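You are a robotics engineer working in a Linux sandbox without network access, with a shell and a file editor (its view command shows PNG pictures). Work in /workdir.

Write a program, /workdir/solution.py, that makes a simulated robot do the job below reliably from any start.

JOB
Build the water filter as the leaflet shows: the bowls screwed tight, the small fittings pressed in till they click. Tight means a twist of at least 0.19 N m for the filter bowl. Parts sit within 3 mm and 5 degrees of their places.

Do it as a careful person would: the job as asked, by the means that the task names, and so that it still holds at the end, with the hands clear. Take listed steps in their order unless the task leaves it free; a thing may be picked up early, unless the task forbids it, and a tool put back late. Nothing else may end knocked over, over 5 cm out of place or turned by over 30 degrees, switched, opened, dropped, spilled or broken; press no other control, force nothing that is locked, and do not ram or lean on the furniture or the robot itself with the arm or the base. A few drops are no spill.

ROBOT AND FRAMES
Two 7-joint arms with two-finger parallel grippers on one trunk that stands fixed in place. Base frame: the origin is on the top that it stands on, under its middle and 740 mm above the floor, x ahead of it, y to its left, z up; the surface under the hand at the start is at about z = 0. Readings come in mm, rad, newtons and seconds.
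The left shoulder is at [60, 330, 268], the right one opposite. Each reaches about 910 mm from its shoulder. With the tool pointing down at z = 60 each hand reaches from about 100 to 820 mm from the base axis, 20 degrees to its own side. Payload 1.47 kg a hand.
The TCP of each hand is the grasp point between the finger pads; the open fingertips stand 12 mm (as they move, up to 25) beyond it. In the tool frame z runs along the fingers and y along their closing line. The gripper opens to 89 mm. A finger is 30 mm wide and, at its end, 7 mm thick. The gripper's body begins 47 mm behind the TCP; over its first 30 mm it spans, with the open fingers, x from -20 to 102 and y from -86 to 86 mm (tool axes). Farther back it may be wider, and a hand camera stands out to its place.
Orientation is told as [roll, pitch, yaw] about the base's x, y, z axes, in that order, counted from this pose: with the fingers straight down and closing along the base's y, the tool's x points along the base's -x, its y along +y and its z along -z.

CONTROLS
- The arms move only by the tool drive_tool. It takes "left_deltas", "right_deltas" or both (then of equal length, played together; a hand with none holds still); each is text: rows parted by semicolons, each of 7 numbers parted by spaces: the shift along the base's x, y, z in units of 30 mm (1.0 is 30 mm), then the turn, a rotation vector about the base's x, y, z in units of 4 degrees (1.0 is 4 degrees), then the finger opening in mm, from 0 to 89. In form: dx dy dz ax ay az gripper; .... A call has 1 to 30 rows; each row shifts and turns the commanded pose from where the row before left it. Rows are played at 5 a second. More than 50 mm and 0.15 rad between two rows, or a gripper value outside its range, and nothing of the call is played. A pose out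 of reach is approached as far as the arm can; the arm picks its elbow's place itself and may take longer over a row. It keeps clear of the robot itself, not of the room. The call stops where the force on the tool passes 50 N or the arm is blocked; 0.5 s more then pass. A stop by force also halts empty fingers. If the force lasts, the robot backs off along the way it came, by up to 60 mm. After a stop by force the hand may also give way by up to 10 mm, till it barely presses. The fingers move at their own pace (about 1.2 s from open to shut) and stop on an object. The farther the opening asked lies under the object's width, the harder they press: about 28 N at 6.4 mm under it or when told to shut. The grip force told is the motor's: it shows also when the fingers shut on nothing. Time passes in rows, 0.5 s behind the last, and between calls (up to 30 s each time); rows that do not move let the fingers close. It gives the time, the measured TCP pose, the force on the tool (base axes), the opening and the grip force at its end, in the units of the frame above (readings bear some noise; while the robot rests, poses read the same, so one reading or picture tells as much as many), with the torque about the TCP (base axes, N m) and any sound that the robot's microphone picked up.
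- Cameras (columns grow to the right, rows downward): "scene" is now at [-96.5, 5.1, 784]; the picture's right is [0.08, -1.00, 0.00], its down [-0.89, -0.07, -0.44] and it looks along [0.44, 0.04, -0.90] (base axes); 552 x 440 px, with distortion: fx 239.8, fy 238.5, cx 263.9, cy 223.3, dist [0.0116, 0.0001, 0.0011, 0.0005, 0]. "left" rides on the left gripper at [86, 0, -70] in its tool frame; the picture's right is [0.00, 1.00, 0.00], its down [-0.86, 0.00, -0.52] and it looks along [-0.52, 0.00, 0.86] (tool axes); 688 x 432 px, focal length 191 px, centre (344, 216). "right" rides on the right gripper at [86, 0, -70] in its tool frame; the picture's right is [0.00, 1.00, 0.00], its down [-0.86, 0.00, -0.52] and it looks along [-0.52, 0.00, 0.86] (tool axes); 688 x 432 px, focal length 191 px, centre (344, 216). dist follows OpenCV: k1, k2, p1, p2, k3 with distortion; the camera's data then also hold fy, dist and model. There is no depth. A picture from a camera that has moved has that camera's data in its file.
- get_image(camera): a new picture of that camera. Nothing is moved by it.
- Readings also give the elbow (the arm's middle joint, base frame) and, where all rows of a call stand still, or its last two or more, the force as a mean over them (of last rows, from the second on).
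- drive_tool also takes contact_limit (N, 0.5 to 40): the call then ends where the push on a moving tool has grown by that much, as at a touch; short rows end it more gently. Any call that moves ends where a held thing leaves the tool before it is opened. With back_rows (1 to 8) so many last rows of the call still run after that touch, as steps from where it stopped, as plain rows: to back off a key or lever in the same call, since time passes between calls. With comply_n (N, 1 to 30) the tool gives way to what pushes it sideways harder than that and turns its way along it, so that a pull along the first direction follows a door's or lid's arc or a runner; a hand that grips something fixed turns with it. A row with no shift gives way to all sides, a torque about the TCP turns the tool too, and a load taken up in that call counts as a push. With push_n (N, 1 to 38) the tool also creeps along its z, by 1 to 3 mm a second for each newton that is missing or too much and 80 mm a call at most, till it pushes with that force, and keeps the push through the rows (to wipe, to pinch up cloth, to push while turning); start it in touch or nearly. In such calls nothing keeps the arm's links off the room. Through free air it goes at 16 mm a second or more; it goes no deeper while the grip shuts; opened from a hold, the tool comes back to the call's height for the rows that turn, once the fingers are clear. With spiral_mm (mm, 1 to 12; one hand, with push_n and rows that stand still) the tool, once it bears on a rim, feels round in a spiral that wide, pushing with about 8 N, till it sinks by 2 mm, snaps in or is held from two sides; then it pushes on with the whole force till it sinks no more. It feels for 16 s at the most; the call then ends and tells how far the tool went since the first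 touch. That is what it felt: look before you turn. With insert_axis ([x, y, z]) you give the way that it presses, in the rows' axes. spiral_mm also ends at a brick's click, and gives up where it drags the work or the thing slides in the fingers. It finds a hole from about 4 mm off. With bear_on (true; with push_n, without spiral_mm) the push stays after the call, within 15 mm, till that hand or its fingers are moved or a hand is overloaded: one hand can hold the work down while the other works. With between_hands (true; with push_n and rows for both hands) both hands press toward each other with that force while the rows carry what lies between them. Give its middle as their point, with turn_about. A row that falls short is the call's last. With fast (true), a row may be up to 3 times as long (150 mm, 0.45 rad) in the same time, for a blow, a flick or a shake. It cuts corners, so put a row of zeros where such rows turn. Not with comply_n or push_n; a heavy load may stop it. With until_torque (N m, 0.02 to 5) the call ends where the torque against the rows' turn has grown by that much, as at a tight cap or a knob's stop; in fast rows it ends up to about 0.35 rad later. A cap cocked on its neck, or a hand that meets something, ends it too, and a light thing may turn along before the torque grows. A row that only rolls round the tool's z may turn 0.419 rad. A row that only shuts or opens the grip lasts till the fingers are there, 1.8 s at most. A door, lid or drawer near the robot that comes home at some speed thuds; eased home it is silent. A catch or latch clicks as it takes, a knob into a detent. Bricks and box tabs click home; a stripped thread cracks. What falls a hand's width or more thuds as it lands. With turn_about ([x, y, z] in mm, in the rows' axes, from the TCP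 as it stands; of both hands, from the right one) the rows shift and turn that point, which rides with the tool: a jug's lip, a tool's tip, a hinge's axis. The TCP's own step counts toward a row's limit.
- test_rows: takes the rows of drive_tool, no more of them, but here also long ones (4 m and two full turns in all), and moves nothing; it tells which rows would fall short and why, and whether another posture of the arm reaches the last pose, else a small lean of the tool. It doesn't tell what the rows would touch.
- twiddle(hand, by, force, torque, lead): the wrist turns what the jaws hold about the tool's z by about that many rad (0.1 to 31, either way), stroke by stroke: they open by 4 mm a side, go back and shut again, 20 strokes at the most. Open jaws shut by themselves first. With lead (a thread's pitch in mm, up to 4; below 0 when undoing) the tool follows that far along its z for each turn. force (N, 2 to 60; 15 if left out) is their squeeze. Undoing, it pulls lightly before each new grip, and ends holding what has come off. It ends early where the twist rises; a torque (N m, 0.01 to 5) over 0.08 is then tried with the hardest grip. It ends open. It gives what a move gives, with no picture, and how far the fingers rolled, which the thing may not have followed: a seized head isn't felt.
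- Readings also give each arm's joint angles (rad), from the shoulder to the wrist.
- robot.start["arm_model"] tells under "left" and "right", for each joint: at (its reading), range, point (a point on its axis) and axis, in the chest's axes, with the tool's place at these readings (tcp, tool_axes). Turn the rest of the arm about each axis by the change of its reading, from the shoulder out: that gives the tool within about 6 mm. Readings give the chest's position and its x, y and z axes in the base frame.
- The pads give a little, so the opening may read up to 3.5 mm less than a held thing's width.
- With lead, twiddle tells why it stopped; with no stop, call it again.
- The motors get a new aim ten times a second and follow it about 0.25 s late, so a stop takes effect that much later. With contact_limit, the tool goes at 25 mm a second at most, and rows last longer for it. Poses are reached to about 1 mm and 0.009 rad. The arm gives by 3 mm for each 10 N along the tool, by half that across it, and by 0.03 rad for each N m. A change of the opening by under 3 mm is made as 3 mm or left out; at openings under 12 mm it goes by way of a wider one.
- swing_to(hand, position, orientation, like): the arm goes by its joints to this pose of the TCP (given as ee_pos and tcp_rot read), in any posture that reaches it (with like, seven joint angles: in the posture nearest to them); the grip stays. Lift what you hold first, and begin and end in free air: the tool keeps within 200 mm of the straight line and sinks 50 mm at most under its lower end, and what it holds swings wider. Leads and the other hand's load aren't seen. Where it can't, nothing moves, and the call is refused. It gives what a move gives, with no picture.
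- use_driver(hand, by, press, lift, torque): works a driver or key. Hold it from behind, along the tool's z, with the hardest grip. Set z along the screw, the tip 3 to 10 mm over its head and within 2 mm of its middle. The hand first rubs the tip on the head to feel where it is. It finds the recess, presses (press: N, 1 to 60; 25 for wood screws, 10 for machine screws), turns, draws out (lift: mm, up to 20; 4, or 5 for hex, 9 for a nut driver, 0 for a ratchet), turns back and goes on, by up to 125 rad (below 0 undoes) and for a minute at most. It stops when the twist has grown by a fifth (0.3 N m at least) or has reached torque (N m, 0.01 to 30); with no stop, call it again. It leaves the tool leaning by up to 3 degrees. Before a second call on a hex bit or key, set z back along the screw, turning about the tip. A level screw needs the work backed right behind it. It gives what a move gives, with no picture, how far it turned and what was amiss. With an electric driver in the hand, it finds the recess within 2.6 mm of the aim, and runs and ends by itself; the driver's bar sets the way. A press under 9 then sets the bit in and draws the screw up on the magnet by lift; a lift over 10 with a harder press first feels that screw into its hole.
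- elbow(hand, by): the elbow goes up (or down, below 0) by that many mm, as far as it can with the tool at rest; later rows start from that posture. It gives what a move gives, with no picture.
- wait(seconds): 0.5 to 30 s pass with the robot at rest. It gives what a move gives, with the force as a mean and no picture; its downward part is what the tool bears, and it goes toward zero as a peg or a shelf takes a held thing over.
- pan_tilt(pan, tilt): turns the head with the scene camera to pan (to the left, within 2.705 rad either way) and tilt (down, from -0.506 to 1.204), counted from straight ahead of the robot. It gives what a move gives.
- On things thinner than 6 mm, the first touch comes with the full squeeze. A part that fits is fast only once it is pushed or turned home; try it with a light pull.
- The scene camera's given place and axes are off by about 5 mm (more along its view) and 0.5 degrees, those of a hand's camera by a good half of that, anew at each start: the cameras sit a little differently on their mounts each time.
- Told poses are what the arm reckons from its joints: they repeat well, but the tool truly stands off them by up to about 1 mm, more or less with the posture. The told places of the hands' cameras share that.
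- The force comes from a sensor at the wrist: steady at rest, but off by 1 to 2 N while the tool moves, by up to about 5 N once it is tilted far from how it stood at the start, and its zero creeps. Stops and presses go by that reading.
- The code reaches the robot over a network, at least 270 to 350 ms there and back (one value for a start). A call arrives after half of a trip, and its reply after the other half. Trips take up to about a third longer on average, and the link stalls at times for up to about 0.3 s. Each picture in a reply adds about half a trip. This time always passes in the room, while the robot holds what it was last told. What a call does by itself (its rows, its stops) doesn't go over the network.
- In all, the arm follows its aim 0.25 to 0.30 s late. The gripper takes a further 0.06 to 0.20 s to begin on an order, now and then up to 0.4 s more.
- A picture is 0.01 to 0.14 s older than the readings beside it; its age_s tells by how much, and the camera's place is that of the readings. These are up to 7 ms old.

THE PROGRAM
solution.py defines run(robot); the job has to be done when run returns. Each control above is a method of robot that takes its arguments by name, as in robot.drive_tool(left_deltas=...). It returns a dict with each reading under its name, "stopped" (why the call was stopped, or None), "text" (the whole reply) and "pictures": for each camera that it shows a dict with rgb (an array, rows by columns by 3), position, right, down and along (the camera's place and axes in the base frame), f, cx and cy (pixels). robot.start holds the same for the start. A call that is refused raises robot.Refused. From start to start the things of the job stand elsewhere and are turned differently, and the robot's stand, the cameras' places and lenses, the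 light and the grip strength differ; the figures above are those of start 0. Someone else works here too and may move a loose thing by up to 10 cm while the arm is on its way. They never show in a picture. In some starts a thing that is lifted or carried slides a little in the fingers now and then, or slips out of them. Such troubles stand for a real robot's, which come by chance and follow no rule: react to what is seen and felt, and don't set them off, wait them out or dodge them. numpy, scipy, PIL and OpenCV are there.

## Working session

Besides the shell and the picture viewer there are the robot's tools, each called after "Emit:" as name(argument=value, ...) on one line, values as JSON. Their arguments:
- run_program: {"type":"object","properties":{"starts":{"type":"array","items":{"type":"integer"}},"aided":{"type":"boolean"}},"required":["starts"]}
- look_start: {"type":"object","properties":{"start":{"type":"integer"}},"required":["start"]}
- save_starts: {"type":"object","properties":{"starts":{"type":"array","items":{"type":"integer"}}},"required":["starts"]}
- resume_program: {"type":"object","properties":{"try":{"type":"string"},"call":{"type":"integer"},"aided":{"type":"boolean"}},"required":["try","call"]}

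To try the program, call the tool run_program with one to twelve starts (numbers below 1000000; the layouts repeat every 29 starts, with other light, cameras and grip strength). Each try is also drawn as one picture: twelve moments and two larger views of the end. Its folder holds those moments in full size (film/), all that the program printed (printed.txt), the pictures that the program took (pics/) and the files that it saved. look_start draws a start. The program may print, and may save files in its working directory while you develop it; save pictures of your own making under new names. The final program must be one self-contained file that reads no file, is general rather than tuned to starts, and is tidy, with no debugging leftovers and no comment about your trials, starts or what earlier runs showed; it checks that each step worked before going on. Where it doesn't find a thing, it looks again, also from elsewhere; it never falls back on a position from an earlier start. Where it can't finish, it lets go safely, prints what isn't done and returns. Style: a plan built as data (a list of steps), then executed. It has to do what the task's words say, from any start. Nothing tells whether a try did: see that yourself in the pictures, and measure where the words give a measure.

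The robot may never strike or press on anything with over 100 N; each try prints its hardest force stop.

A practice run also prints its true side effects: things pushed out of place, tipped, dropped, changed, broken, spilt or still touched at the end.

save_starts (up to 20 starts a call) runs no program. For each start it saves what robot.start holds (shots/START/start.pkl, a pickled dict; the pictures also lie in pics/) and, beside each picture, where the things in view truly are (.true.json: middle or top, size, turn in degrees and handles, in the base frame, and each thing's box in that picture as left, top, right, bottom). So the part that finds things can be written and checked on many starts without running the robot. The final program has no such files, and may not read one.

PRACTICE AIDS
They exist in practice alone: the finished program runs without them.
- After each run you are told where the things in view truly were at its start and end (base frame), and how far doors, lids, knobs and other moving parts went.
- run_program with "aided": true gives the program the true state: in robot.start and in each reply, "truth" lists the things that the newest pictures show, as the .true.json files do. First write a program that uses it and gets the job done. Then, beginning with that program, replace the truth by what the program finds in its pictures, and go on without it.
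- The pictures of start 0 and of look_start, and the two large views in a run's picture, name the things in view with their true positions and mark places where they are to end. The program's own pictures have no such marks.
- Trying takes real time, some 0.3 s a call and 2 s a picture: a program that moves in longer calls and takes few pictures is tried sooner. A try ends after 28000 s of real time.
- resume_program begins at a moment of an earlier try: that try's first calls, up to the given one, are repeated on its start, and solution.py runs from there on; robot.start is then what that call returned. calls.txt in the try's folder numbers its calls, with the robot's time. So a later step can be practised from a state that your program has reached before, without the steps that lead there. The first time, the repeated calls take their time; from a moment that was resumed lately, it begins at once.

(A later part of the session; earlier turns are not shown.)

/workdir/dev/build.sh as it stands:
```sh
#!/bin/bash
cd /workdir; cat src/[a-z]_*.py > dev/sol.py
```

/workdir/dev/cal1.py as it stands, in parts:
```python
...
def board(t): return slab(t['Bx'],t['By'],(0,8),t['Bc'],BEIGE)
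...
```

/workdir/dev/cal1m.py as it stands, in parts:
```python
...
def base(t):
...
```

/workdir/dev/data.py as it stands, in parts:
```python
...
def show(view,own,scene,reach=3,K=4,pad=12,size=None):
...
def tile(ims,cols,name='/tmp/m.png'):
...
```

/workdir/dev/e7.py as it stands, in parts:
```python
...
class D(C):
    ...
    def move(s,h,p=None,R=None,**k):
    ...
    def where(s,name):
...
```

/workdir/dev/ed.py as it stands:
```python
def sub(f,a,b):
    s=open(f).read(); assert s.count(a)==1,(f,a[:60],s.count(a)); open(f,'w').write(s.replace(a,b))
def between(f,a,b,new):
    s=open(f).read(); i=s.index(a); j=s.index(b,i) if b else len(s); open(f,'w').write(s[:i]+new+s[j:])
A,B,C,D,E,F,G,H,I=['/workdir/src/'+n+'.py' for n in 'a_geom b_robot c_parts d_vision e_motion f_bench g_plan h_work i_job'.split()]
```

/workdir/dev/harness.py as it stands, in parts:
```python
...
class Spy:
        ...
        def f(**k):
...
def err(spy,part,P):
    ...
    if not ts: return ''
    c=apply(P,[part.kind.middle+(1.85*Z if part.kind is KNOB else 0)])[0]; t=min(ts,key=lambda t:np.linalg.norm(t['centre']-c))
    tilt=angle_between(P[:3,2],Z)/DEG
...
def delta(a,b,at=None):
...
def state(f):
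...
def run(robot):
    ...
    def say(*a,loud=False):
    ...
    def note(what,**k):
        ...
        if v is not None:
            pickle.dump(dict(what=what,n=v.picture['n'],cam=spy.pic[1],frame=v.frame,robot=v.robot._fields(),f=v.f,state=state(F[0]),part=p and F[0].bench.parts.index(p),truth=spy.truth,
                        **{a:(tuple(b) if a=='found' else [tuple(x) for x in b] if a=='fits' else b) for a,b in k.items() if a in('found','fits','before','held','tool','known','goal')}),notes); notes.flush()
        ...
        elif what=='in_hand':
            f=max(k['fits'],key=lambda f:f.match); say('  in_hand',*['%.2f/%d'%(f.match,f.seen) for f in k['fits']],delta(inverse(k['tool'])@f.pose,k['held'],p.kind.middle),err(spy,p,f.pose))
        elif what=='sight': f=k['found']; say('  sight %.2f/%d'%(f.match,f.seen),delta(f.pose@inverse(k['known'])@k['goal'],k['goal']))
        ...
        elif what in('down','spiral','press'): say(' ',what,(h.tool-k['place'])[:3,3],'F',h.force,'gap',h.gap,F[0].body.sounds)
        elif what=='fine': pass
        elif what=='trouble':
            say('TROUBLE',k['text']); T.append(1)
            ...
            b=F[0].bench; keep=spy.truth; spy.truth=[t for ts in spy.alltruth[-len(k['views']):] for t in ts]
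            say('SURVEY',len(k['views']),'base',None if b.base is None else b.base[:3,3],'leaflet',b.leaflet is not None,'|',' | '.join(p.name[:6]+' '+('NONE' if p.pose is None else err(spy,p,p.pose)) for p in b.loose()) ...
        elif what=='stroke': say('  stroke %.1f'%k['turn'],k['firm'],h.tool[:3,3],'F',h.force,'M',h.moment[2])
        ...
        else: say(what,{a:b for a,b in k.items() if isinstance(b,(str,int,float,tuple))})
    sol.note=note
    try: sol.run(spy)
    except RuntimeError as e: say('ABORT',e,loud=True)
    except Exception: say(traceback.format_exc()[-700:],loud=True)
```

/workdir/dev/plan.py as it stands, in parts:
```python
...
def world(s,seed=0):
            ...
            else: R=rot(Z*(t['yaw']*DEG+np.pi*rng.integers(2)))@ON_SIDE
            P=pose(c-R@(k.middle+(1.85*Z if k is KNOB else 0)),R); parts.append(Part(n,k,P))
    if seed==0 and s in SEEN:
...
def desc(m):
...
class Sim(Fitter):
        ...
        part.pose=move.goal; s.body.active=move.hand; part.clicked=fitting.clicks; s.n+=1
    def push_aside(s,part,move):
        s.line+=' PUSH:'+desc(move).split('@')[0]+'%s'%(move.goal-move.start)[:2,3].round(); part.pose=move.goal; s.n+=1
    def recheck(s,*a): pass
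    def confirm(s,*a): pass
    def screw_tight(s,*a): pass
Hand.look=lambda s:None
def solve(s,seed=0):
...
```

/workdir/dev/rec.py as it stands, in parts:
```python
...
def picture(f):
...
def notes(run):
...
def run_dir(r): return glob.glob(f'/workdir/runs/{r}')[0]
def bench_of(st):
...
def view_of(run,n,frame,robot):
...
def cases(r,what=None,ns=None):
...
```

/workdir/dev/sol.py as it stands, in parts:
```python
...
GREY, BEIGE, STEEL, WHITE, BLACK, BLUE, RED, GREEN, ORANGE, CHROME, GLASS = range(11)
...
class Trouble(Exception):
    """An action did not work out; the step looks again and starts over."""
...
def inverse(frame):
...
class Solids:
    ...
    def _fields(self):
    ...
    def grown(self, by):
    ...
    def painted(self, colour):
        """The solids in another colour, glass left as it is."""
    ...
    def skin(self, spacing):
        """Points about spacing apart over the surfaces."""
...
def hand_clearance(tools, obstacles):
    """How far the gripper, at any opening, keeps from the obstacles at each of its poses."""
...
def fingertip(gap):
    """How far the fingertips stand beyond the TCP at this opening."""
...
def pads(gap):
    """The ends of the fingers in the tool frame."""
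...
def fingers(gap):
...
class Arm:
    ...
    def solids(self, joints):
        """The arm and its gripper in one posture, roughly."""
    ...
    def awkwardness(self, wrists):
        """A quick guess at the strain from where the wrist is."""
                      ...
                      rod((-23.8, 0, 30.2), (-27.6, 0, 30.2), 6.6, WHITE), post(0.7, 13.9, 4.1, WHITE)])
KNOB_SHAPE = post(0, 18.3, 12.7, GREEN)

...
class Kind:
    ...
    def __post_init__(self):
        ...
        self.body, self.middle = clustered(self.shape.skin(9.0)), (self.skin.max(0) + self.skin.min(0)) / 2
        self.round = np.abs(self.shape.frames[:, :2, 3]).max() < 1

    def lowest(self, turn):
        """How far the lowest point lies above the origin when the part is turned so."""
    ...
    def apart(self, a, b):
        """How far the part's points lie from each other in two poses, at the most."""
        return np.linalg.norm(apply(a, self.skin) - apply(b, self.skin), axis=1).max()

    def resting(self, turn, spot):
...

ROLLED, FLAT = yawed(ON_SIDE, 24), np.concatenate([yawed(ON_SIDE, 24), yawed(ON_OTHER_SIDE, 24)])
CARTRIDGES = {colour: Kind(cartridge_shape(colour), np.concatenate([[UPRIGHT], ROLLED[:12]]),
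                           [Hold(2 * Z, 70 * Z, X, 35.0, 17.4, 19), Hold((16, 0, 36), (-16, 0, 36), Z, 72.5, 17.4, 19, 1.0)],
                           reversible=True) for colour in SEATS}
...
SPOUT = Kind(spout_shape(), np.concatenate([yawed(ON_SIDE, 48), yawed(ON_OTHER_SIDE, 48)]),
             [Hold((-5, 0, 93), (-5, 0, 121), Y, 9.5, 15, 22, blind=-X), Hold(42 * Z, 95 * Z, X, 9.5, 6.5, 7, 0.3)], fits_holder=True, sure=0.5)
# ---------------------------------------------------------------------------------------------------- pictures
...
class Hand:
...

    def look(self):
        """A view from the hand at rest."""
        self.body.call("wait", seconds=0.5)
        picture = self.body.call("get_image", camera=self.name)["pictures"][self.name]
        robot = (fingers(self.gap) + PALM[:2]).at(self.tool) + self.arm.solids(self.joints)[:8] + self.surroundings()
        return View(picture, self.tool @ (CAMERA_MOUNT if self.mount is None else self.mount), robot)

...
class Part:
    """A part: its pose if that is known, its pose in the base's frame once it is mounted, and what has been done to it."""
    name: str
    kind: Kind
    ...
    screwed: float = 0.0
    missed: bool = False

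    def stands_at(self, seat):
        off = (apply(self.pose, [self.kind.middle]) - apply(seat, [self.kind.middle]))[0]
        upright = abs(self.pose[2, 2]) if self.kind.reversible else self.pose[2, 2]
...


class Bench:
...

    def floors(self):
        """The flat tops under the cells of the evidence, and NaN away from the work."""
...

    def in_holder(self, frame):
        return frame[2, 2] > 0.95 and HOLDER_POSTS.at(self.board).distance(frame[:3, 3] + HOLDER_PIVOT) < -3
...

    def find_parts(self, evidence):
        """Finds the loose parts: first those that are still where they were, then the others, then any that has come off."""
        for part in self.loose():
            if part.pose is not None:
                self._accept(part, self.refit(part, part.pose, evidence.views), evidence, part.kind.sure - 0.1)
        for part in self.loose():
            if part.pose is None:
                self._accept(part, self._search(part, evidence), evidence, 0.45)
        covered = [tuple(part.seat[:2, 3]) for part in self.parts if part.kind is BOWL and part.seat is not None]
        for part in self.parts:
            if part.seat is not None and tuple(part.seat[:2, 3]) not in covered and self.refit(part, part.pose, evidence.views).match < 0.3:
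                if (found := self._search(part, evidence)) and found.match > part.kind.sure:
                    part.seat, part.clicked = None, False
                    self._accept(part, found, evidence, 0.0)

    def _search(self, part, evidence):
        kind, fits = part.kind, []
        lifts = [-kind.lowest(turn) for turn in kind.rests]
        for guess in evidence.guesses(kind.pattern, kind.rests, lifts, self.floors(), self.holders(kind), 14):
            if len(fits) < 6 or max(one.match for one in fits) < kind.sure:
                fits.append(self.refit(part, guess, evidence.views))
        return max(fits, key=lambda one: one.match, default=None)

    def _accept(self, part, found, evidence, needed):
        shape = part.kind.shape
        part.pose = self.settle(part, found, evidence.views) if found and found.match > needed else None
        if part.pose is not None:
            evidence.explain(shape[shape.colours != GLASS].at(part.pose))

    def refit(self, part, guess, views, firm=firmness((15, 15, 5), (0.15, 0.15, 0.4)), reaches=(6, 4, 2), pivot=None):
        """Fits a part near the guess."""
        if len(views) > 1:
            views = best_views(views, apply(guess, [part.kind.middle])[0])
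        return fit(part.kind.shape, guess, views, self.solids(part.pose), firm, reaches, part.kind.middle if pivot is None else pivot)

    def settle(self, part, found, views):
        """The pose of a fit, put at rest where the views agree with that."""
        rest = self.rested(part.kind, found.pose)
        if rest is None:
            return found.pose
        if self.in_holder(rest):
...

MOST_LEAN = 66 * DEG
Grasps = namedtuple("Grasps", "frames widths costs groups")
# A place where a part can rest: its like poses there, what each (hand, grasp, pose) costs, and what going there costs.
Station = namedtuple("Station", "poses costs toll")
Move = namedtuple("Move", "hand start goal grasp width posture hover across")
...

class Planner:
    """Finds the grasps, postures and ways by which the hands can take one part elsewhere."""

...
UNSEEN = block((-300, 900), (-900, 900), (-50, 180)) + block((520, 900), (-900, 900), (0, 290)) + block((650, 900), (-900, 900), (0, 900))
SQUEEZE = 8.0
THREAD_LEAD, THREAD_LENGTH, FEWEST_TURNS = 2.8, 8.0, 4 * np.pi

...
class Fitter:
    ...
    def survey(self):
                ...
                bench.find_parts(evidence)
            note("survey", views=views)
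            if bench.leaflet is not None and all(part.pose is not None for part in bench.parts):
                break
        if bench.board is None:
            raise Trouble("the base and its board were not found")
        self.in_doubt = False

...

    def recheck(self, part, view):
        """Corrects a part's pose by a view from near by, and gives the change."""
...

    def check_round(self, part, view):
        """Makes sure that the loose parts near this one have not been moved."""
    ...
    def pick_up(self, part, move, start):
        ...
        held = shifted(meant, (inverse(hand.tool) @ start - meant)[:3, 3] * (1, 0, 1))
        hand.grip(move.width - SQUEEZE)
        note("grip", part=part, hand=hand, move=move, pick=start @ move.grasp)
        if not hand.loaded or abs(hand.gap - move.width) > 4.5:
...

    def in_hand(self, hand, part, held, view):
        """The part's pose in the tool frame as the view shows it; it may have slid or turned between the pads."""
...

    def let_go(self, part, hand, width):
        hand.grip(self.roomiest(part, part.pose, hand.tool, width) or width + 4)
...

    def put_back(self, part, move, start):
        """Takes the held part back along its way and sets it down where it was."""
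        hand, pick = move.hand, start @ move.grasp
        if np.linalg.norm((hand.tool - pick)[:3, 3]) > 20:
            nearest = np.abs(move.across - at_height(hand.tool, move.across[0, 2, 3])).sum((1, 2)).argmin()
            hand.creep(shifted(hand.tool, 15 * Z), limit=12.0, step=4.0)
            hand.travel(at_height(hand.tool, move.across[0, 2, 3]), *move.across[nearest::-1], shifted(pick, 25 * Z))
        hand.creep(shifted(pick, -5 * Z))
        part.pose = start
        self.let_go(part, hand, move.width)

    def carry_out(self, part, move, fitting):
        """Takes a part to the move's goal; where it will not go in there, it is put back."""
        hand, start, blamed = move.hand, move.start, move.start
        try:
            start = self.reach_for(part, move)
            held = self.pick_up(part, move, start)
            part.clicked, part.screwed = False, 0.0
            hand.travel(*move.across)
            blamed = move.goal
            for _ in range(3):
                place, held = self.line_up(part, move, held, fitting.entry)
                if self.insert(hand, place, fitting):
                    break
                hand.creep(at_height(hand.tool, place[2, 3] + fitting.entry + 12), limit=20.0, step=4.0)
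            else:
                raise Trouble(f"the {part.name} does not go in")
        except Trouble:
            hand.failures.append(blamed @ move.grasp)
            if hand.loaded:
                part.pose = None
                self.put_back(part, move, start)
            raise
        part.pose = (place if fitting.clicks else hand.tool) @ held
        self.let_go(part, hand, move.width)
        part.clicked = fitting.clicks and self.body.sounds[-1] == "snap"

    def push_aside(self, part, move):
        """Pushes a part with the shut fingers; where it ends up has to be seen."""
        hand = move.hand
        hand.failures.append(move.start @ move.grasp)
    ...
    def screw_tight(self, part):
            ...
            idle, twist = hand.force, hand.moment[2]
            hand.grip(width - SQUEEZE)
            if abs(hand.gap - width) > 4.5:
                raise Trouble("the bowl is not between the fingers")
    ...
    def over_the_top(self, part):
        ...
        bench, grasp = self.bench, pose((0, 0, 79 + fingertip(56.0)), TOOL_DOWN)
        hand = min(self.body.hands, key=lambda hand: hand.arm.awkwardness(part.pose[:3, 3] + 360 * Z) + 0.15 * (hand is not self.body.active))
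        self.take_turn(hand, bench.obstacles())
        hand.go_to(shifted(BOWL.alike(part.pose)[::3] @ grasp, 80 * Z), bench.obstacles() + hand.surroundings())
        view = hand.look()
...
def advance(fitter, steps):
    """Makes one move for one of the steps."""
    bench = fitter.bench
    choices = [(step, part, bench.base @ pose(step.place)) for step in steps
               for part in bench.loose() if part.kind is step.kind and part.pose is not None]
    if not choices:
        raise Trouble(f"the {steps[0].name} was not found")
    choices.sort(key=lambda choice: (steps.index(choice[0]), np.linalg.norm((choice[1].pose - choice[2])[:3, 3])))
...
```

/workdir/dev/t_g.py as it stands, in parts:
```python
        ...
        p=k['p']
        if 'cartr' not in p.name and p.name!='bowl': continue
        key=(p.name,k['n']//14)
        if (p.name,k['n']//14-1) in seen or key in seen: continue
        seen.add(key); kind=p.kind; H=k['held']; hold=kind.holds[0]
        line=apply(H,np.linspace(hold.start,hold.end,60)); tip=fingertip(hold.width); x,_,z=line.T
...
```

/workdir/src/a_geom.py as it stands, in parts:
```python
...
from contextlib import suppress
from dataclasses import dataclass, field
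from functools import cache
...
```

```bash
cd /workdir; cp -r src /tmp/src_ctx7; sed -n 1,16p src/a_geom.py; cd dev; cat > /tmp/e1.py <<'EOF'
from ed import *
# parts
sub(C,"KNOB_SHAPE = post(0, 18.3, 12.7, GREEN)","KNOB_SHAPE = post(0, 18.3, 12.7, GREEN) + post(18.3, 21.6, 10.2, GREEN)")
sub(C,'''        self.round = np.abs(self.shape.frames[:, :2, 3]).max() < 1
''','''        self.round = np.abs(self.shape.frames[:, :2, 3]).max() < 1
        self.leans = SLANTED if self.round else np.concatenate([SLANTED @ roll for roll in yawed(UPRIGHT, 8)])
''')
sub(C,'''        return np.linalg.norm(apply(a, self.skin) - apply(b, self.skin), axis=1).max()
''','''        points = self.skin * (0, 0, 1) if self.round else self.skin
        return np.linalg.norm(apply(a, points) - apply(b, points), axis=1).max()
''')
sub(C,'''ROLLED, FLAT = yawed(ON_SIDE, 24), np.concatenate([yawed(ON_SIDE, 24), yawed(ON_OTHER_SIDE, 24)])
''','''ROLLED, FLAT = yawed(ON_SIDE, 24), np.concatenate([yawed(ON_SIDE, 24), yawed(ON_OTHER_SIDE, 24)])
SLANTED = np.concatenate([yawed(rot(slant * DEG * X), 16) for slant in (25, 50, 75, 105, 130, 155)])
''')
sub(C,'''[Hold((-5, 0, 93), (-5, 0, 121), Y, 9.5, 15, 22, blind=-X), Hold(42 * Z, 95 * Z, X, 9.5, 6.5, 7, 0.3)], fits_holder=True, sure=0.5)''',
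'''[Hold(40 * Z, 75 * Z, X, 9.5, 6.5, 7), Hold(65 * Z, 98 * Z, X, 9.5, 6.5, 7, 0.4),
              Hold((-5, 0, 93), (-5, 0, 121), Y, 9.5, 15, 22, 1.6, blind=-X)], fits_holder=True, sure=0.5)''')
# motion
sub(E,'''        robot = (fingers(self.gap) + PALM[:2]).at(self.tool) + self.arm.solids(self.joints)[:8] + self.surroundings()
''','''        robot = (fingers(self.gap) + PALM[:2]).at(self.tool) + self.arm.solids(self.joints)[:8] + self.in_sight()
''')
sub(E,'''    def look(self):
''','''    def in_sight(self):
        """The rest of the robot, with the other gripper as it looks."""
        other = self.body.other(self)
        return self.body.frame + other.arm.solids(other.joints)[:len(ARM_BALLS)] + (fingers(other.gap) + PALM).at(other.tool)

    def look(self):
''')
# bench
sub(F,'''    """A part: its pose if that is known, its pose in the base's frame once it is mounted, and what has been done to it."""
''','''    """A part: its pose if that is known, its pose in the base's frame once it is mounted, and what has been learnt of it."""
''')
sub(F,'''    missed: bool = False
''','''    missed: bool = False
    certain: bool = False
    doubted: list = field(default_factory=list)
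''')
between(F,'''    def floors(self):''','''    def in_holder''','''    def floors(self, spot=None):
        """The flat tops under the cells of the evidence, and NaN away from the spot or, without one, from the work."""
        cells = np.stack(np.meshgrid(*map(np.arange, Evidence.COUNT[:2]), indexing="ij"), -1)
        places = Evidence.CORNER[:2] + cells * Evidence.CELL[:2]
        if spot is not None:
            near = np.linalg.norm(places - spot[:2], axis=-1) < 90
        else:
            near = self.board is None or (np.abs((places - self.board[:2, 3]) @ self.board[:2, :2]) < (360, 560)).all(-1)
        return np.where(near, self.floor(places), np.nan)

    def holders(self, kind, lean=0.0):
        """The poses in which a part of this kind would stand in the board's holders, leaning so to its heavy side."""
        turns = [UPRIGHT] if kind.round else yawed(UPRIGHT, 24)
        flat, leaning = shifted(self.board, -self.board[2, 3] * Z), turned(np.eye(4), -lean * Y, HOLDER_PIVOT)
        return [flat @ pose((*place, HOLDER_FLOOR), turn) @ leaning for place in HOLDERS for turn in turns if kind.fits_holder]

''')
between(F,'''    def find_parts''','''    def refit''','''    def find_parts(self, evidence):
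        """Finds the loose parts: first those that are still where they were, then the others, then any that has come off."""
        for part in self.loose():
            if part.pose is not None:
                self._accept(part, self.refit(part, part.pose, evidence.views), evidence, part.kind.sure - 0.1)
        for part in self.loose():
            if part.pose is None:
                self._accept(part, self._search(part, evidence), evidence, 0.3)
        covered = [tuple(part.seat[:2, 3]) for part in self.parts if part.kind is BOWL and part.seat is not None]
        for part in self.parts:
            if part.seat is not None and tuple(part.seat[:2, 3]) not in covered and self.refit(part, part.pose, evidence.views).match < 0.3:
                if (found := self._search(part, evidence)) and found.match > part.kind.sure:
                    part.seat, part.clicked = None, False
                    self._accept(part, found, evidence, 0.0)

    def find_closely(self, part, evidence):
        """Finds a part anew in views from near by, also where it leans on something; if it is not there, it is lost."""
        others = joined(other.kind.shape.at(other.pose) for other in self.parts if other is not part and other.pose is not None)
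        evidence.explain(BASE_FEATURES.at(self.base) + others[others.colours != GLASS])
        believed = part.pose
        self._accept(part, self._search(part, evidence, believed), evidence, 0.6 * part.kind.sure + 0.05)
        part.certain = True
        part.doubted += [believed] * (part.pose is None)

    def _search(self, part, evidence, near=None):
        """The most likely fit of a part, anywhere or near a pose; poses that have been doubted count for less."""
        kind, views = part.kind, evidence.views
        floors = self.floors(None if near is None else apply(near, [kind.middle])[0])
        fits = [] if near is None else [self.refit(part, near, views)]
        for turns in (kind.rests,) if near is None else (kind.rests, kind.leans):
            guesses = evidence.guesses(kind.pattern, turns, [-kind.lowest(turn) for turn in turns], floors, self.holders(kind, 5 * DEG), 14)
            for number, guess in enumerate(guesses):
                if number < 6 or max(one.match for one in fits) < kind.sure:
                    fits.append(self.refit(part, guess, views))
            if any(one.match > kind.sure for one in fits):
                break
        return max(fits, key=lambda one: one.match - 0.12 * sum(kind.apart(one.pose, wrong) < 12 for wrong in part.doubted), default=None)

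    def _accept(self, part, found, evidence, needed):
        shape = part.kind.shape
        part.pose = self.settle(part, found, evidence.views) if found and found.match > needed else None
        if part.pose is not None:
            part.certain = found.match > part.kind.sure - 0.05
            evidence.explain(shape[shape.colours != GLASS].at(part.pose))

''')
sub(A,"from dataclasses import dataclass","from dataclasses import dataclass, field")
# planning
sub(G,'''class Planner:
''','''def viewpoints(points, scene, eyes):
    """Tool poses from which the camera sees much of the points, and from other sides than the eyes do; the best first."""
    middle, rated = points.mean(0), []
    for heading, dip, distance in product(yawed(UPRIGHT, 12), (25 * DEG, 50 * DEG), (190, 280)):
        way = heading @ (np.cos(dip), 0, -np.sin(dip))
        eye = middle - distance * way
        seen = cross(points - middle, way) * (scene.cast(eye, points - eye)[0] > 0.98)[:, None]
        novelty = min((np.linalg.norm(cross(way, unit(middle - other))) for other in eyes), default=1.0)
        worth = np.linalg.svd(seen, compute_uv=False)[:2].prod() * (0.1 + novelty) / np.sqrt(distance)
        for line in SIGHT_LINES:
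            level = heading @ rot(-np.arctan2(line[1], -line[0]) * Z) @ TOOL_DOWN
            turn = rot(least_turn(level @ line, way)) @ level
            rated.append((worth, pose(eye - turn @ CAMERA_MOUNT[:3, 3], turn)))
    return np.array([tool for _, tool in sorted(rated, key=lambda entry: -entry[0])])


class Planner:
''')
sub(G,'''MOST_LEAN = 66 * DEG
''','''MOST_LEAN = 66 * DEG
# Lines in the tool frame along which the hand's camera sees well past the fingers.
SIGHT_LINES = unit(np.array([(-0.4, 0, 1), (-0.2, 1, 1), (-0.2, -1, 1)]))
''')
sub(G,'''            else:
                continue
            path = ''','''            else:
                continue
            across = shifted(across, DROOP * Z)
            path = ''')
sub(G,"MOST_LEAN = 66 * DEG","MOST_LEAN, DROOP = 66 * DEG, 15.0")
EOF
python3 /tmp/e1.py; sed -n '/^def least_turn/,/^class/p' ../src/a_geom.py; sed -n '/^def shifted/,/^def angle/p' ../src/a_geom.py
```

```text
"""Assembles the water filter of the leaflet with two arms and their hand cameras.

Lengths are in mm and angles in rad. A pose is a 4x4 matrix in the robot's base frame. A part's own frame has its
origin at its foot and z along the axis on which it is mounted.
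"""
import re
from collections import namedtuple
from contextlib import suppress
from dataclasses import dataclass, field
from functools import cache
from itertools import islice, pairwise, product

import cv2
import numpy as np
from scipy.sparse.csgraph import dijkstra
from scipy.spatial.transform import Rotation
def least_turn(a, b):
    """The rotation vector that takes one direction to another by the shortest way."""
    return unit(cross(a, b)) * angle_between(a, b)


class Solids:
def shifted(frame, by):
    out = frame.copy()
    out[..., :3, 3] += by
    return out


def turned(frame, vector, about):
    """The frame turned by a rotation vector about a point."""
    turn = rot(vector)
    return pose(about + turn @ (frame[:3, 3] - about), turn @ frame[:3, :3])


def angle_between(a, b):Traceback (most recent call last):
  File "/tmp/e1.py", line 1, in <module>
    from ed import *
ModuleNotFoundError: No module named 'ed'
```

```bash
cd /workdir/dev; PYTHONPATH=. python3 /tmp/e1.py; cat > /tmp/e2.py <<'EOF'
from ed import *
sub(H,'''            note("survey", views=views)
            if bench.leaflet''','''            note("survey", views=views)
            del evidence
            for part in bench.loose():
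                if part.pose is not None and not part.certain:
                    self.inspect(part)
            if bench.leaflet''')
between(H,'''    def recheck(self''','''    def check_round''','''    def handier(self, point):
        """The hand that is better placed to work over a point, with the other arm out of its way."""
        hand = min(self.body.hands, key=lambda hand: hand.arm.awkwardness(point + 360 * Z) + 0.15 * (hand is not self.body.active))
        self.take_turn(hand, self.bench.obstacles())
        return hand

    def look_at(self, hand, part, views):
        """The views and, if the hand can get there, one more that shows a part from near by and from another side."""
        other, points = self.body.other(hand), apply(part.pose, part.kind.skin[::len(part.kind.skin) // 60])
        obstacles = self.bench.obstacles() + hand.surroundings() + other.arm.solids(other.joints).grown(15)
        tools = viewpoints(points, self.bench.solids(part.pose) + hand.in_sight(), [view.eye for view in views])
        tools = tools[(hand_clearance(tools, obstacles) > 25) & np.isfinite(hand.arm.awkwardness(tools[:, :3, 3] - 270 * tools[:, :3, 2]))]
        for first in range(0, min(len(tools), 42), 6):
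            with suppress(Trouble):
                hand.go_to(tools[first:first + 6], obstacles)
                return views + [hand.look()]
        return views

    def inspect(self, part):
        """Finds a part's pose anew from three sides near by."""
        hand, views = self.handier(part.pose[:3, 3]), []
        for _ in range(3):
            views = self.look_at(hand, part, views)
        before = part.pose  # DEV
        if len(views) > 1:
            self.bench.find_closely(part, Evidence(views))
        note("inspect", part=part, views=views, before=before)

    def recheck(self, part, view):
        """Corrects a part's pose by a view from near by, and gives the change."""
        bench, before = self.bench, part.pose
        for reaches in ((4, 2), (12, 6, 3, 2)):
            found = bench.refit(part, before, [view], firmness((8, 8, 0.7), (0.04, 0.04, 0.2)), reaches)
            if found.match > part.kind.sure + 0.05:
                break
        note("recheck", part=part, found=found, before=before, view=view)
        if found.seen >= 15:
            part.pose = bench.settle(part, found, [view])
            if found.match < 0.6 * part.kind.sure or part.kind.apart(part.pose, before) > 14:
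                part.pose = None
                raise Trouble(f"the {part.name} is not where it was")
        return part.pose @ inverse(before)

''')
sub(H,"        hand.grip(move.width - SQUEEZE)\n        note","        hand.grip(0)\n        note")
sub(H,"            hand.grip(width - SQUEEZE)\n","            hand.grip(0)\n")
sub(H,"SQUEEZE = 8.0\n","")
between(H,'''    def in_hand(self''','''    def let_go''','''    def in_hand(self, hand, part, held, views, pivots=()):
        """Fits a held part near its believed pose in the tool frame, and as if it had swung so far between the pads."""
        tool, kind, rated = hand.tool, part.kind, []
        part.pose, grip = tool @ held, apply(tool, [(0, 0, fingertip(hand.gap) - 10)])[0]
        for pivot, slack, reaches in [(0, 1, (6, 3, 2))] + [(pivot, 4, (14, 7, 3, 2)) for pivot in pivots]:
            firm = firmness((2.5 * slack, 0.7, 1.2 * slack), (0.004, 0.03 * slack, 0.004), tool[:3, :3])
            guess = turned(part.pose, pivot * tool[:3, 1], grip)
            for shape, toll in ((kind.shape, 0.0), (kind.shape.painted(CHROME), 0.08)):
                found = fit(shape, guess, views, self.bench.solids(part.pose), firm, reaches, apply(inverse(guess), [grip])[0])
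                rated.append((found.match - toll - 0.01 * slack - 0.08 * abs(pivot), found))
        best = max(rated, key=lambda entry: entry[0])[1]
        note("in_hand", part=part, fits=[rated[0][1], best], held=held, tool=tool, view=views[-1], views=views)
        return best

    def sight(self, goal, view):
        """The goal as the view shows it, by the features of the base or the board round it."""
        bench = self.bench
        shape, known = (BOARD_SHAPE, bench.board) if bench.in_holder(goal) else (BASE_SHAPE, bench.base)
        found = fit(shape, known, [view], bench.solids(known), firmness((3, 3, 0.7), (0.002, 0.002, 0.01)), (12, 6, 3, 2),
                    (inverse(known) @ goal)[:3, 3])
        note("sight", found=found, known=known, goal=goal, view=view, shape=shape)
        if found.match < 0.3 and found.seen > 60:
            raise Trouble("the base or the board is not where it was")
        return found.pose @ inverse(known) @ goal

    def line_up(self, part, move, held, entry, wary):
        """Brings the held part over its goal by sight; gives the tool's pose with the part home, and the part's in it.

        Where the part may have moved in the fingers, the other hand looks at it too.
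        """
        hand, kind, place, helped = move.hand, part.kind, None, False
        for _ in range(5):
            view = hand.look()
            found = self.in_hand(hand, part, held, [view])
            plain = found.match > kind.sure - 0.03 and kind.apart(found.pose, part.pose) < 4.5
            if not helped and (wary or not plain):
                helper, helped = self.body.other(hand), True
                found = self.in_hand(hand, part, held, self.look_at(helper, part, [view]), np.arange(-45, 46, 15) * DEG)
                helper.park(self.bench.obstacles())
                if found.match < 0.55 * kind.sure:
                    raise Trouble(f"the {part.name} cannot be made out in the fingers")
                plain, held = True, inverse(hand.tool) @ found.pose
            seen = inverse(hand.tool) @ found.pose if plain else held
            part.pose = hand.tool @ seen
            goal = self.sight(move.goal, view) if entry else move.goal
            before, place = place, goal @ inverse(seen)
            if -place[2, 2] < np.cos(MOST_LEAN + 8 * DEG) or self.roomiest(part, goal, place, move.width) is None:
                raise Trouble(f"the {part.name} sits in the fingers so that they would not fit in")
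            over = shifted(place, (entry + 9) * Z)
            hand.travel(at_height(over, max(hand.tool[2, 3], over[2, 3])), over, step=15)
            if before is not None and np.linalg.norm((place - before)[:3, 3]) < 2.5:
                return place, seen
        raise Trouble(f"the {part.name} does not keep still in the fingers")

    def insert(self, hand, place, fitting):
        """Lowers the part till it bears, feeling for the hole if it meets the rim, and presses it in if it clicks."""
        def height():
            return hand.tool[2, 3] - place[2, 3]

        self.body.sounds.clear()
        if fitting.entry > fitting.rim:
            hand.creep(shifted(place, (fitting.rim + 6) * Z), limit=5.0, step=5.0)
        bears = hand.creep(shifted(place, -(12 if fitting.rim else 25) * Z), limit=9.0 if fitting.rim else 4.0)
        note("down", hand=hand, place=place)
        if not bears or not fitting.rim:
            return bool(bears)
        if height() > max(fitting.rim - 7, 3):
            hand.drive([hand.tool], push_n=9, spiral_mm=4, insert_axis=[0, 0, -1])
            note("spiral", hand=hand, place=place)
        if height() < -5 or np.linalg.norm((hand.tool - place)[:2, 3]) > 10:
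            return False
        if not fitting.clicks:
            return height() < max(fitting.rim - 7, 3)
        for limit in (25.0, 36.0):
            if "snap" not in self.body.sounds and height() < fitting.rim - 5:
                hand.creep(shifted(hand.tool, -(height() + 0.5 * limit + 4) * Z), limit=limit, step=1.5)
                note("press", hand=hand, place=place)
        return self.body.sounds[-1:] == ["snap"]

''')
between(H,'''    def put_back''','''    def push_aside''','''    def put_back(self, part, move, start):
        """Takes the held part back along its way and sets it down where it was."""
        hand, pick = move.hand, start @ move.grasp
        if np.linalg.norm((hand.tool - pick)[:3, 3]) > 20:
            nearest = np.abs(move.across - at_height(hand.tool, move.across[0, 2, 3])).sum((1, 2)).argmin()
            hand.creep(shifted(hand.tool, 15 * Z), limit=12.0, step=4.0)
            hand.travel(at_height(hand.tool, move.across[0, 2, 3]), *move.across[nearest::-1], at_height(pick, move.across[0, 2, 3]))
            hand.creep(shifted(pick, 20 * Z), step=5.0)
        hand.creep(shifted(pick, -5 * Z))
        part.pose = start
        self.let_go(part, hand, move.width)

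    def carry_out(self, part, move, fitting):
        """Takes a part to the move's goal; where it will not go in there, it is put back."""
        hand, start, blamed = move.hand, move.start, move.start
        try:
            start = self.reach_for(part, move)
            held = self.pick_up(part, move, start)
            part.clicked, part.screwed, part.doubted = False, 0.0, []
            hand.travel(*move.across)
            blamed = move.goal
            for attempt in range(3):
                place, held = self.line_up(part, move, held, fitting.entry, attempt > 0)
                if self.insert(hand, place, fitting):
                    break
                hand.creep(at_height(hand.tool, place[2, 3] + fitting.entry + 25), limit=20.0, step=4.0)
            else:
                part.doubted.append(start)
                raise Trouble(f"the {part.name} does not go in")
        except Trouble:
            hand.failures.append(blamed @ move.grasp)
            if hand.loaded:
                part.pose = None
                self.put_back(part, move, start)
            raise
        drift = (hand.tool - place)[:3, 3] * (1, 1, 0)
        if fitting.clicks and np.linalg.norm(drift) > 3.5:
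            self.bench.put_base(shifted(self.bench.base, drift))
        part.pose = (shifted(place, drift) if fitting.clicks else hand.tool) @ held
        self.let_go(part, hand, move.width)
        part.clicked = fitting.clicks and self.body.sounds[-1] == "snap"

''')
sub(H,'''        hand = min(self.body.hands, key=lambda hand: hand.arm.awkwardness(part.pose[:3, 3] + 360 * Z) + 0.15 * (hand is not self.body.active))
        self.take_turn(hand, bench.obstacles())
''','''        hand = self.handier(part.pose[:3, 3])
''')
sub(I,'''    bench = fitter.bench
    choices = [''','''    bench = fitter.bench
    for part in bench.loose():
        if part.kind is steps[0].kind is SPOUT and part.pose is not None:
            fitter.inspect(part)
    choices = [''')
sub('/workdir/dev/harness.py',"+(1.85*Z if part.kind is KNOB else 0)","")
sub('/workdir/dev/harness.py','''    return f'err{c-t["centre"]} tilt{tilt:.0f}/{t["tilt"]}\'''','''    yaw='' if part.kind.round or tilt>20 else ' yaw%.0f'%((np.arctan2(P[1,0],P[0,0])/DEG-90-t['yaw']+180)%360-180)
    return f'err{c-t["centre"]} tilt{tilt:.0f}/{t["tilt"]}{yaw}\'''')
sub('/workdir/dev/harness.py',"""        elif what=='fine': pass
""","""        elif what=='inspect':
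            pickle.dump(dict(what='survey',near=F[0].bench.parts.index(p),before=k['before'],views=[(v.picture['n'],v.frame,v.robot._fields()) for v in k['views']],state=state(F[0]),truth=spy.alltruth),notes); notes.flush()
            keep=spy.truth; spy.truth=[t for ts in spy.alltruth[-3:] for t in ts]
            say('INSPECT',p.name,len(k['views']),'LOST' if p.pose is None else delta(p.pose,k['before'],p.kind.middle)+' '+err(spy,p,p.pose)); spy.truth=keep
""")
sub('/workdir/dev/harness.py',"say('  in_hand',*","f=k['fits'][-1]; say('  in_hand'+'2'*(len(k['views'])>1),*")
sub('/workdir/dev/harness.py',"f=v.f,state=","f=v.f,more=[(w.picture['n'],w.frame,w.robot._fields()) for w in k.get('views',[])[:-1]],state=")
sub('/workdir/dev/harness.py',"'NONE' if p.pose is None else err(spy,p,p.pose))","'NONE' if p.pose is None else err(spy,p,p.pose)+'?'*(not p.certain))")
sub('/workdir/dev/plan.py',"+(1.85*Z if k is KNOB else 0)","")
sub('/workdir/dev/plan.py',"    def confirm(s,*a): pass\n","    def confirm(s,*a): pass\n    def inspect(s,*a): pass\n")
EOF
PYTHONPATH=. python3 /tmp/e2.py; cd ..; bash dev/build.sh; cat > dev/t_spout.py <<'EOF'
from plan import *
for s in map(int,sys.argv[1:]):
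    body,b=world(s); f=Sim(body,b); t00=time.process_time()
    for stage in PLAN[:-1]:
        for st in stage:
            ps=[p for p in b.loose() if p.kind is st.kind]
            if ps: ps[0].seat=pose(st.place)
    b.put_base(b.base); sp=[p for p in b.loose() if p.kind is SPOUT][0]
    sp.pose=[h for h in b.holders(SPOUT,8*DEG) if np.linalg.norm(h[:2,3]-sp.pose[:2,3])<30 and h[1,0]>0.98][0]
    pl=Planner(body,b,sp); m=pl.towards(b.base@pose(PLAN[-1][0].place))
    print(s,b.base[:2,3].round(),b.leaflet[:2,3].round(),desc(m),'closing',m.grasp[:3,1].round(),'at',m.grasp[:3,3].round(),'cam','up' if (m.goal@m.grasp)[2,0]>0 else 'low',m.goal[:3,3].round(),'%.2f'%pl.total,'t%.0f'%(time.process_time()-t00))
EOF
cd dev; OMP_NUM_THREADS=1 python3 t_spout.py 0 1 2 4 5 6 7 8 9 10 11 12 15 16
```

```text
0 [246. 136.] [496. 147.] l31>30@-90 h166 closing [1. 0. 0.] at [  0. -12.  66.] cam up [267.  -4.  40.] 2.30 t1
1 [247.  35.] [471. 131.] l31>30@-90 h167 closing [1. 0. 0.] at [  0. -12.  66.] cam up [ 269. -105.   41.] 2.57 t0
2 [246.  35.] [485. 105.] l31>30@-90 h168 closing [1. 0. 0.] at [  0. -12.  66.] cam up [ 268. -105.   42.] 2.40 t0
4 [246.  34.] [490.   9.] l31>30@-90 h167 closing [1. 0. 0.] at [  0. -12.  66.] cam up [ 267. -106.   41.] 2.22 t0
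5 [246.  35.] [499.  63.] l31>30@-90 h168 closing [1. 0. 0.] at [  0. -12.  66.] cam up [ 268. -105.   42.] 2.24 t0
6 [245.  84.] [455.  84.] l17>15@-90 h180 closing [1. 0. 0.] at [  0. -16.  78.] cam up [267. -56.  41.] 2.97 t0
7 [245.  86.] [489. 132.] l31>30@-90 h166 closing [1. 0. 0.] at [  0. -12.  66.] cam up [267. -54.  41.] 2.47 t0
8 [246.  35.] [497.  44.] l31>30@-90 h168 closing [1. 0. 0.] at [  0. -12.  66.] cam up [ 268. -105.   42.] 2.26 t0
9 [196. -15.] [449. -27.] l31>30@-90 h166 closing [1. 0. 0.] at [  0. -12.  66.] cam up [ 218. -155.   41.] 2.49 t0
10 [246.  35.] [482.  44.] l31>30@-90 h168 closing [1. 0. 0.] at [  0. -12.  66.] cam up [ 268. -105.   42.] 2.55 t0
11 [246.  35.] [492. 111.] l31>30@-90 h168 closing [1. 0. 0.] at [  0. -12.  66.] cam up [ 268. -105.   42.] 2.29 t0
12 [196. -15.] [451. -28.] l31>30@-90 h166 closing [1. 0. 0.] at [  0. -12.  66.] cam up [ 218. -155.   40.] 2.34 t0
15 [246.  35.] [485.  18.] l31>30@-90 h168 closing [1. 0. 0.] at [  0. -12.  66.] cam up [ 268. -105.   42.] 2.64 t0
16 [246.  85.] [465.  41.] l17>15@-90 h180 closing [1. 0. 0.] at [  0. -16.  78.] cam up [268. -55.  42.] 2.94 t0
```

```bash
cd /workdir/dev; python3 - <<'EOF'
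from ed import *
sub(C,"22, 1.6, blind","22, 0.8, blind")
sub('/workdir/dev/harness.py',"    sol.note=note\n","""    sol.note=note
    if os.path.exists('/workdir/dev/opts.py'): exec(open('/workdir/dev/opts.py').read(),dict(vars(sol),sol=sol,START=int(os.getcwd().split('start')[-1])))
""")
EOF
cd ..; bash dev/build.sh; cat > dev/t_ih.py <<'EOF'
import sys; sys.path.insert(0,'/workdir/dev')
from rec import *
import time,types
for r,ns in (('017_start55',[58,61,152,155,222,225]),('017_start30',[357,461,464,467]),('017_start50',[77,80,83,393,396]),('017_start34',[78,81]),('014_start6',[469])):
    for k in cases(r,['in_hand'],ns):
        v=k['mk'](); p=k['p']; f=Fitter.__new__(Fitter); f.bench=k['bench']; hand=types.SimpleNamespace(tool=k['tool'],gap=p.kind.holds[0].width)
        spy=types.SimpleNamespace(truth=k['truth']); t=time.process_time()
        a=f.in_hand(hand,p,k['held'],[v]); b=f.in_hand(hand,p,k['held'],[v],np.arange(-45,46,15)*DEG)
        print(r[-2:],k['n'],p.name,'%.2f'%a.match,harness.err(spy,p,a.pose),'| %.2f'%b.match,harness.err(spy,p,b.pose),'t%.1f'%(time.process_time()-t))
EOF
OMP_NUM_THREADS=1 python3 dev/t_ih.py
cat > dev/t_sv.py <<'EOF'
import sys; sys.path.insert(0,'/workdir/dev')
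from rec import *
import time,types
for r in sys.argv[1:]:
    run=run_dir(r); first=True
    for k in notes(run):
        if k['what']!='survey' or 'near' in k: continue
        views=[view_of(run,*v) for v in k['views']]; b=bench_of(k['state']); t=time.process_time()
        for p in b.loose(): p.pose=None
        ev=Evidence(views); b.find_fixtures(ev); ms={}
        acc=Bench._accept
        def a2(s,part,found,*a): ms[id(part)]=found and found.match; acc(s,part,found,*a)
        b._accept=types.MethodType(a2,b); b.find_parts(ev)
        spy=types.SimpleNamespace(truth=[t for ts in k['truth'][-len(views):] for t in ts])
        print(r,k['views'][-1][0],' | '.join(p.name[:6]+' %.2f '%(ms[id(p)] or 0)+('NONE' if p.pose is None else harness.err(spy,p,p.pose)[3:]) for p in b.loose() if not p.certain or p.kind in(SPOUT,KNOB)),'t%.0f'%(time.process_time()-t),flush=True)
EOF
(OMP_NUM_THREADS=1 python3 dev/t_sv.py 017_start30 017_start37 017_start34 > /tmp/a.txt &  OMP_NUM_THREADS=1 python3 dev/t_sv.py 017_start50 017_start51 017_start55 017_start56 > /tmp/b.txt; wait); cat /tmp/a.txt /tmp/b.txt
```

```text
55 58 white cartridge 0.56 err[ 0.97 -1.04 -0.27] tilt0/0 | 0.59 err[-0.51  0.63 -2.33] tilt3/0 t0.7
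55 61 white cartridge 0.59 err[-0.95  1.52 -2.56] tilt0/3 | 0.67 err[-4.45  5.12 -3.42] tilt17/3 t0.7
55 152 black cartridge 0.54 err[17.14  7.75 -7.41] tilt1/140 | 0.82 err[ 1.47  0.02 -0.95] tilt42/140 t0.4
55 155 black cartridge 0.47 err[14.57  6.61 -6.27] tilt0/141 | 0.71 err[ 1.1  -0.08  2.55] tilt21/141 t0.5
55 222 black cartridge 0.34 err[13.81  7.38 -7.  ] tilt0/30 | 0.84 err[-0.66 -1.18 -1.11] tilt26/30 t0.4
55 225 black cartridge 0.32 err[13.    7.75 -6.29] tilt0/31 | 0.82 err[-1.35 -0.8  -0.41] tilt27/31 t0.4
30 357 bowl 0.68 err[ 0.63 -0.    0.05] tilt4/5 | 0.68 err[ 0.63 -0.    0.05] tilt4/5 t1.4
30 461 inlet elbow 0.82 err[ 0.94 -0.82 -0.01] tilt0/4 yaw0 | 0.82 err[ 0.94 -0.82 -0.01] tilt0/4 yaw0 t0.5
30 464 inlet elbow 0.64 err[ 2.62 -3.15 -1.1 ] tilt1/14 yaw2 | 0.89 err[-0.14  1.43 -0.23] tilt18/14 yaw2 t0.5
30 467 inlet elbow 0.77 err[ 1.17 -0.74 -0.69] tilt0/16 yaw2 | 0.88 err[-0.26  1.85 -0.13] tilt22/16 t0.5
50 77 white cartridge 0.59 err[ 0.43  0.16 -1.35] tilt1/1 | 0.75 err[ 3.61  3.58 -5.02] tilt1/1 t0.4
50 80 white cartridge 0.55 err[ 4.48  5.45 -7.28] tilt2/1 | 0.62 err[ 3.74  4.56 -6.74] tilt6/1 t0.5
50 83 white cartridge 0.36 err[ 4.8   4.93 -6.82] tilt1/5 | 0.53 err[ 4.3   5.31 -5.24] tilt8/5 t0.5
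50 393 inlet elbow 0.67 err[ 1.34 -0.38 -0.87] tilt90/92 | 0.71 err[-3.94  0.   -2.03] tilt90/92 t0.5
50 396 inlet elbow 0.61 err[-4.39  0.91 -2.13] tilt90/92 | 0.77 err[ 0.65  0.82 -3.68] tilt90/92 t0.5
34 78 white cartridge 0.59 err[-0.91 -0.53 -0.79] tilt1/1 | 0.65 err[-3.65 -1.68 -1.29] tilt1/1 t0.4
34 81 white cartridge 0.63 err[-3.88 -1.29 -1.36] tilt0/0 | 0.76 err[ 0.41  0.64 -0.61] tilt0/0 t0.4
t6 469 bowl 0.32 err[ 6.25 -3.94 -3.67] tilt1/11 | 0.70 err[-0.86  0.11 -1.69] tilt10/11 t2.6
017_start30 36 flow k 0.76 [-0.37  0.74  1.6 ] tilt90/0 | spout 0.62 [ 1.31 -0.2  -1.6 ] tilt5/4 yaw3 t21
017_start30 168 flow k 0.76 [0.31 1.41 1.6 ] tilt90/0 | spout 0.63 [ 1.67  0.48 -2.15] tilt6/5 yaw3 t20
017_start30 516 flow k 0.79 [0.33 2.01 1.6 ] tilt90/0 | inlet  0.59 [ 1.32  0.21 -2.7 ] tilt76/46 | spout 0.49 [156.3   28.88 -67.22] tilt93/9 t20
017_start30 560 flow k 0.83 [0.11 1.84 1.6 ] tilt90/0 | inlet  0.58 [ 0.95  0.08 -5.29] tilt70/46 | spout 0.52 [135.26  25.22 -67.48] tilt92/9 t22
017_start30 602 flow k 0.84 [0.4  1.93 1.62] tilt90/0 | inlet  0.60 [ 1.21 -0.06 -4.43] tilt68/46 | spout 0.56 [140.65  25.32 -67.45] tilt92/9 t21
017_start37 36 flow k 0.81 [-0.05  0.78  1.6 ] tilt90/0 | spout 0.74 [ 0.26 -0.12 -1.49] tilt4/4 yaw1 t22
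017_start37 577 spout 0.60 [ 1.03  1.2  -1.29] tilt93/93 t19
017_start34 36 flow k 0.89 [ 0.59 -0.13 -4.95] tilt179/0 | spout 0.78 [ 0.73 -0.14 -1.42] tilt4/4 yaw1 t23
017_start34 307 flow k 0.94 [ 1.01  0.22 -5.5 ] tilt179/0 | spout 0.77 [ 1.19 -0.17 -1.79] tilt7/8 yaw0 t20
017_start34 432 flow k 0.91 [ 1.53 -0.18 -0.2 ] tilt180/0 | spout 0.73 [ 1.21  0.37 -2.16] tilt8/8 yaw-0 t18
017_start50 34 flow k 0.78 [0.75 0.25 1.6 ] tilt90/0 | spout 0.59 [ 0.84  0.26 -1.08] tilt4/4 yaw1 t22
017_start50 581 spout 0.66 [ 1.16  0.14 -2.78] tilt9/9 yaw-0 t17
017_start50 628 spout 0.57 [ 0.86  0.46 -2.77] tilt9/9 yaw0 t20
017_start50 659 spout 0.64 [ 1.03  0.3  -2.72] tilt9/9 yaw0 t19
017_start50 689 spout 0.65 [ 1.    0.38 -2.84] tilt9/9 yaw-0 t20
017_start51 36 flow k 0.81 [-1.01  0.45 -2.12] tilt89/0 | spout 0.78 [-0.13 -0.31 -1.43] tilt4/4 yaw-0 t21
017_start51 499 spout 0.47 [-82.97 470.58 -17.09] tilt89/93 t21
017_start51 550 spout 0.49 [ 1.1   1.13 -0.84] tilt93/93 t20
017_start51 614 spout 0.64 [ 0.49  1.14 -0.54] tilt88/88 t20
017_start55 36 flow k 0.77 [ 1.91 -0.63 -0.2 ] tilt0/0 | inlet  0.63 [-0.57 -0.36 -0.3 ] tilt90/90 | black  0.68 [2.58 0.45 0.41] tilt90/90 | spout 0.58 [ 0.36 -0.39 -1.55] tilt5/4 yaw-1 t24
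017_start55 198 flow k 0.82 [ 2.77 -0.58 -0.21] tilt180/0 | spout 0.64 [ 0.82  0.28 -2.2 ] tilt6/6 yaw-0 t22
017_start55 643 flow k 0.76 [ 1.43 -1.96  1.6 ] tilt90/0 | spout 0.62 [ 1.35  0.63 -2.25] tilt8/8 yaw0 t20
017_start56 36 flow k 0.94 [-0.13 -0.81 -0.2 ] tilt180/0 | spout 0.67 [ 0.2  -1.62 -1.53] tilt5/4 yaw3 t21
```

```bash
cd /workdir; cat > dev/t_w.py <<'EOF'
import sys; sys.path.insert(0,'/workdir/dev')
from rec import *
import types
ims=[]
for r,ns in (('017_start55',[58,61]),('017_start50',[77,80,393,396]),('017_start34',[78,81])):
    for k in cases(r,['in_hand'],ns):
        v=k['mk'](); p=k['p']; P=k['tool']@k['held']
        ims.append(show(v,p.kind.shape.at(P),k['bench'].solids(p.pose),4,size=380))
tile(ims,4)
EOF
OMP_NUM_THREADS=1 python3 dev/t_w.py
```

```text
(no output)
```

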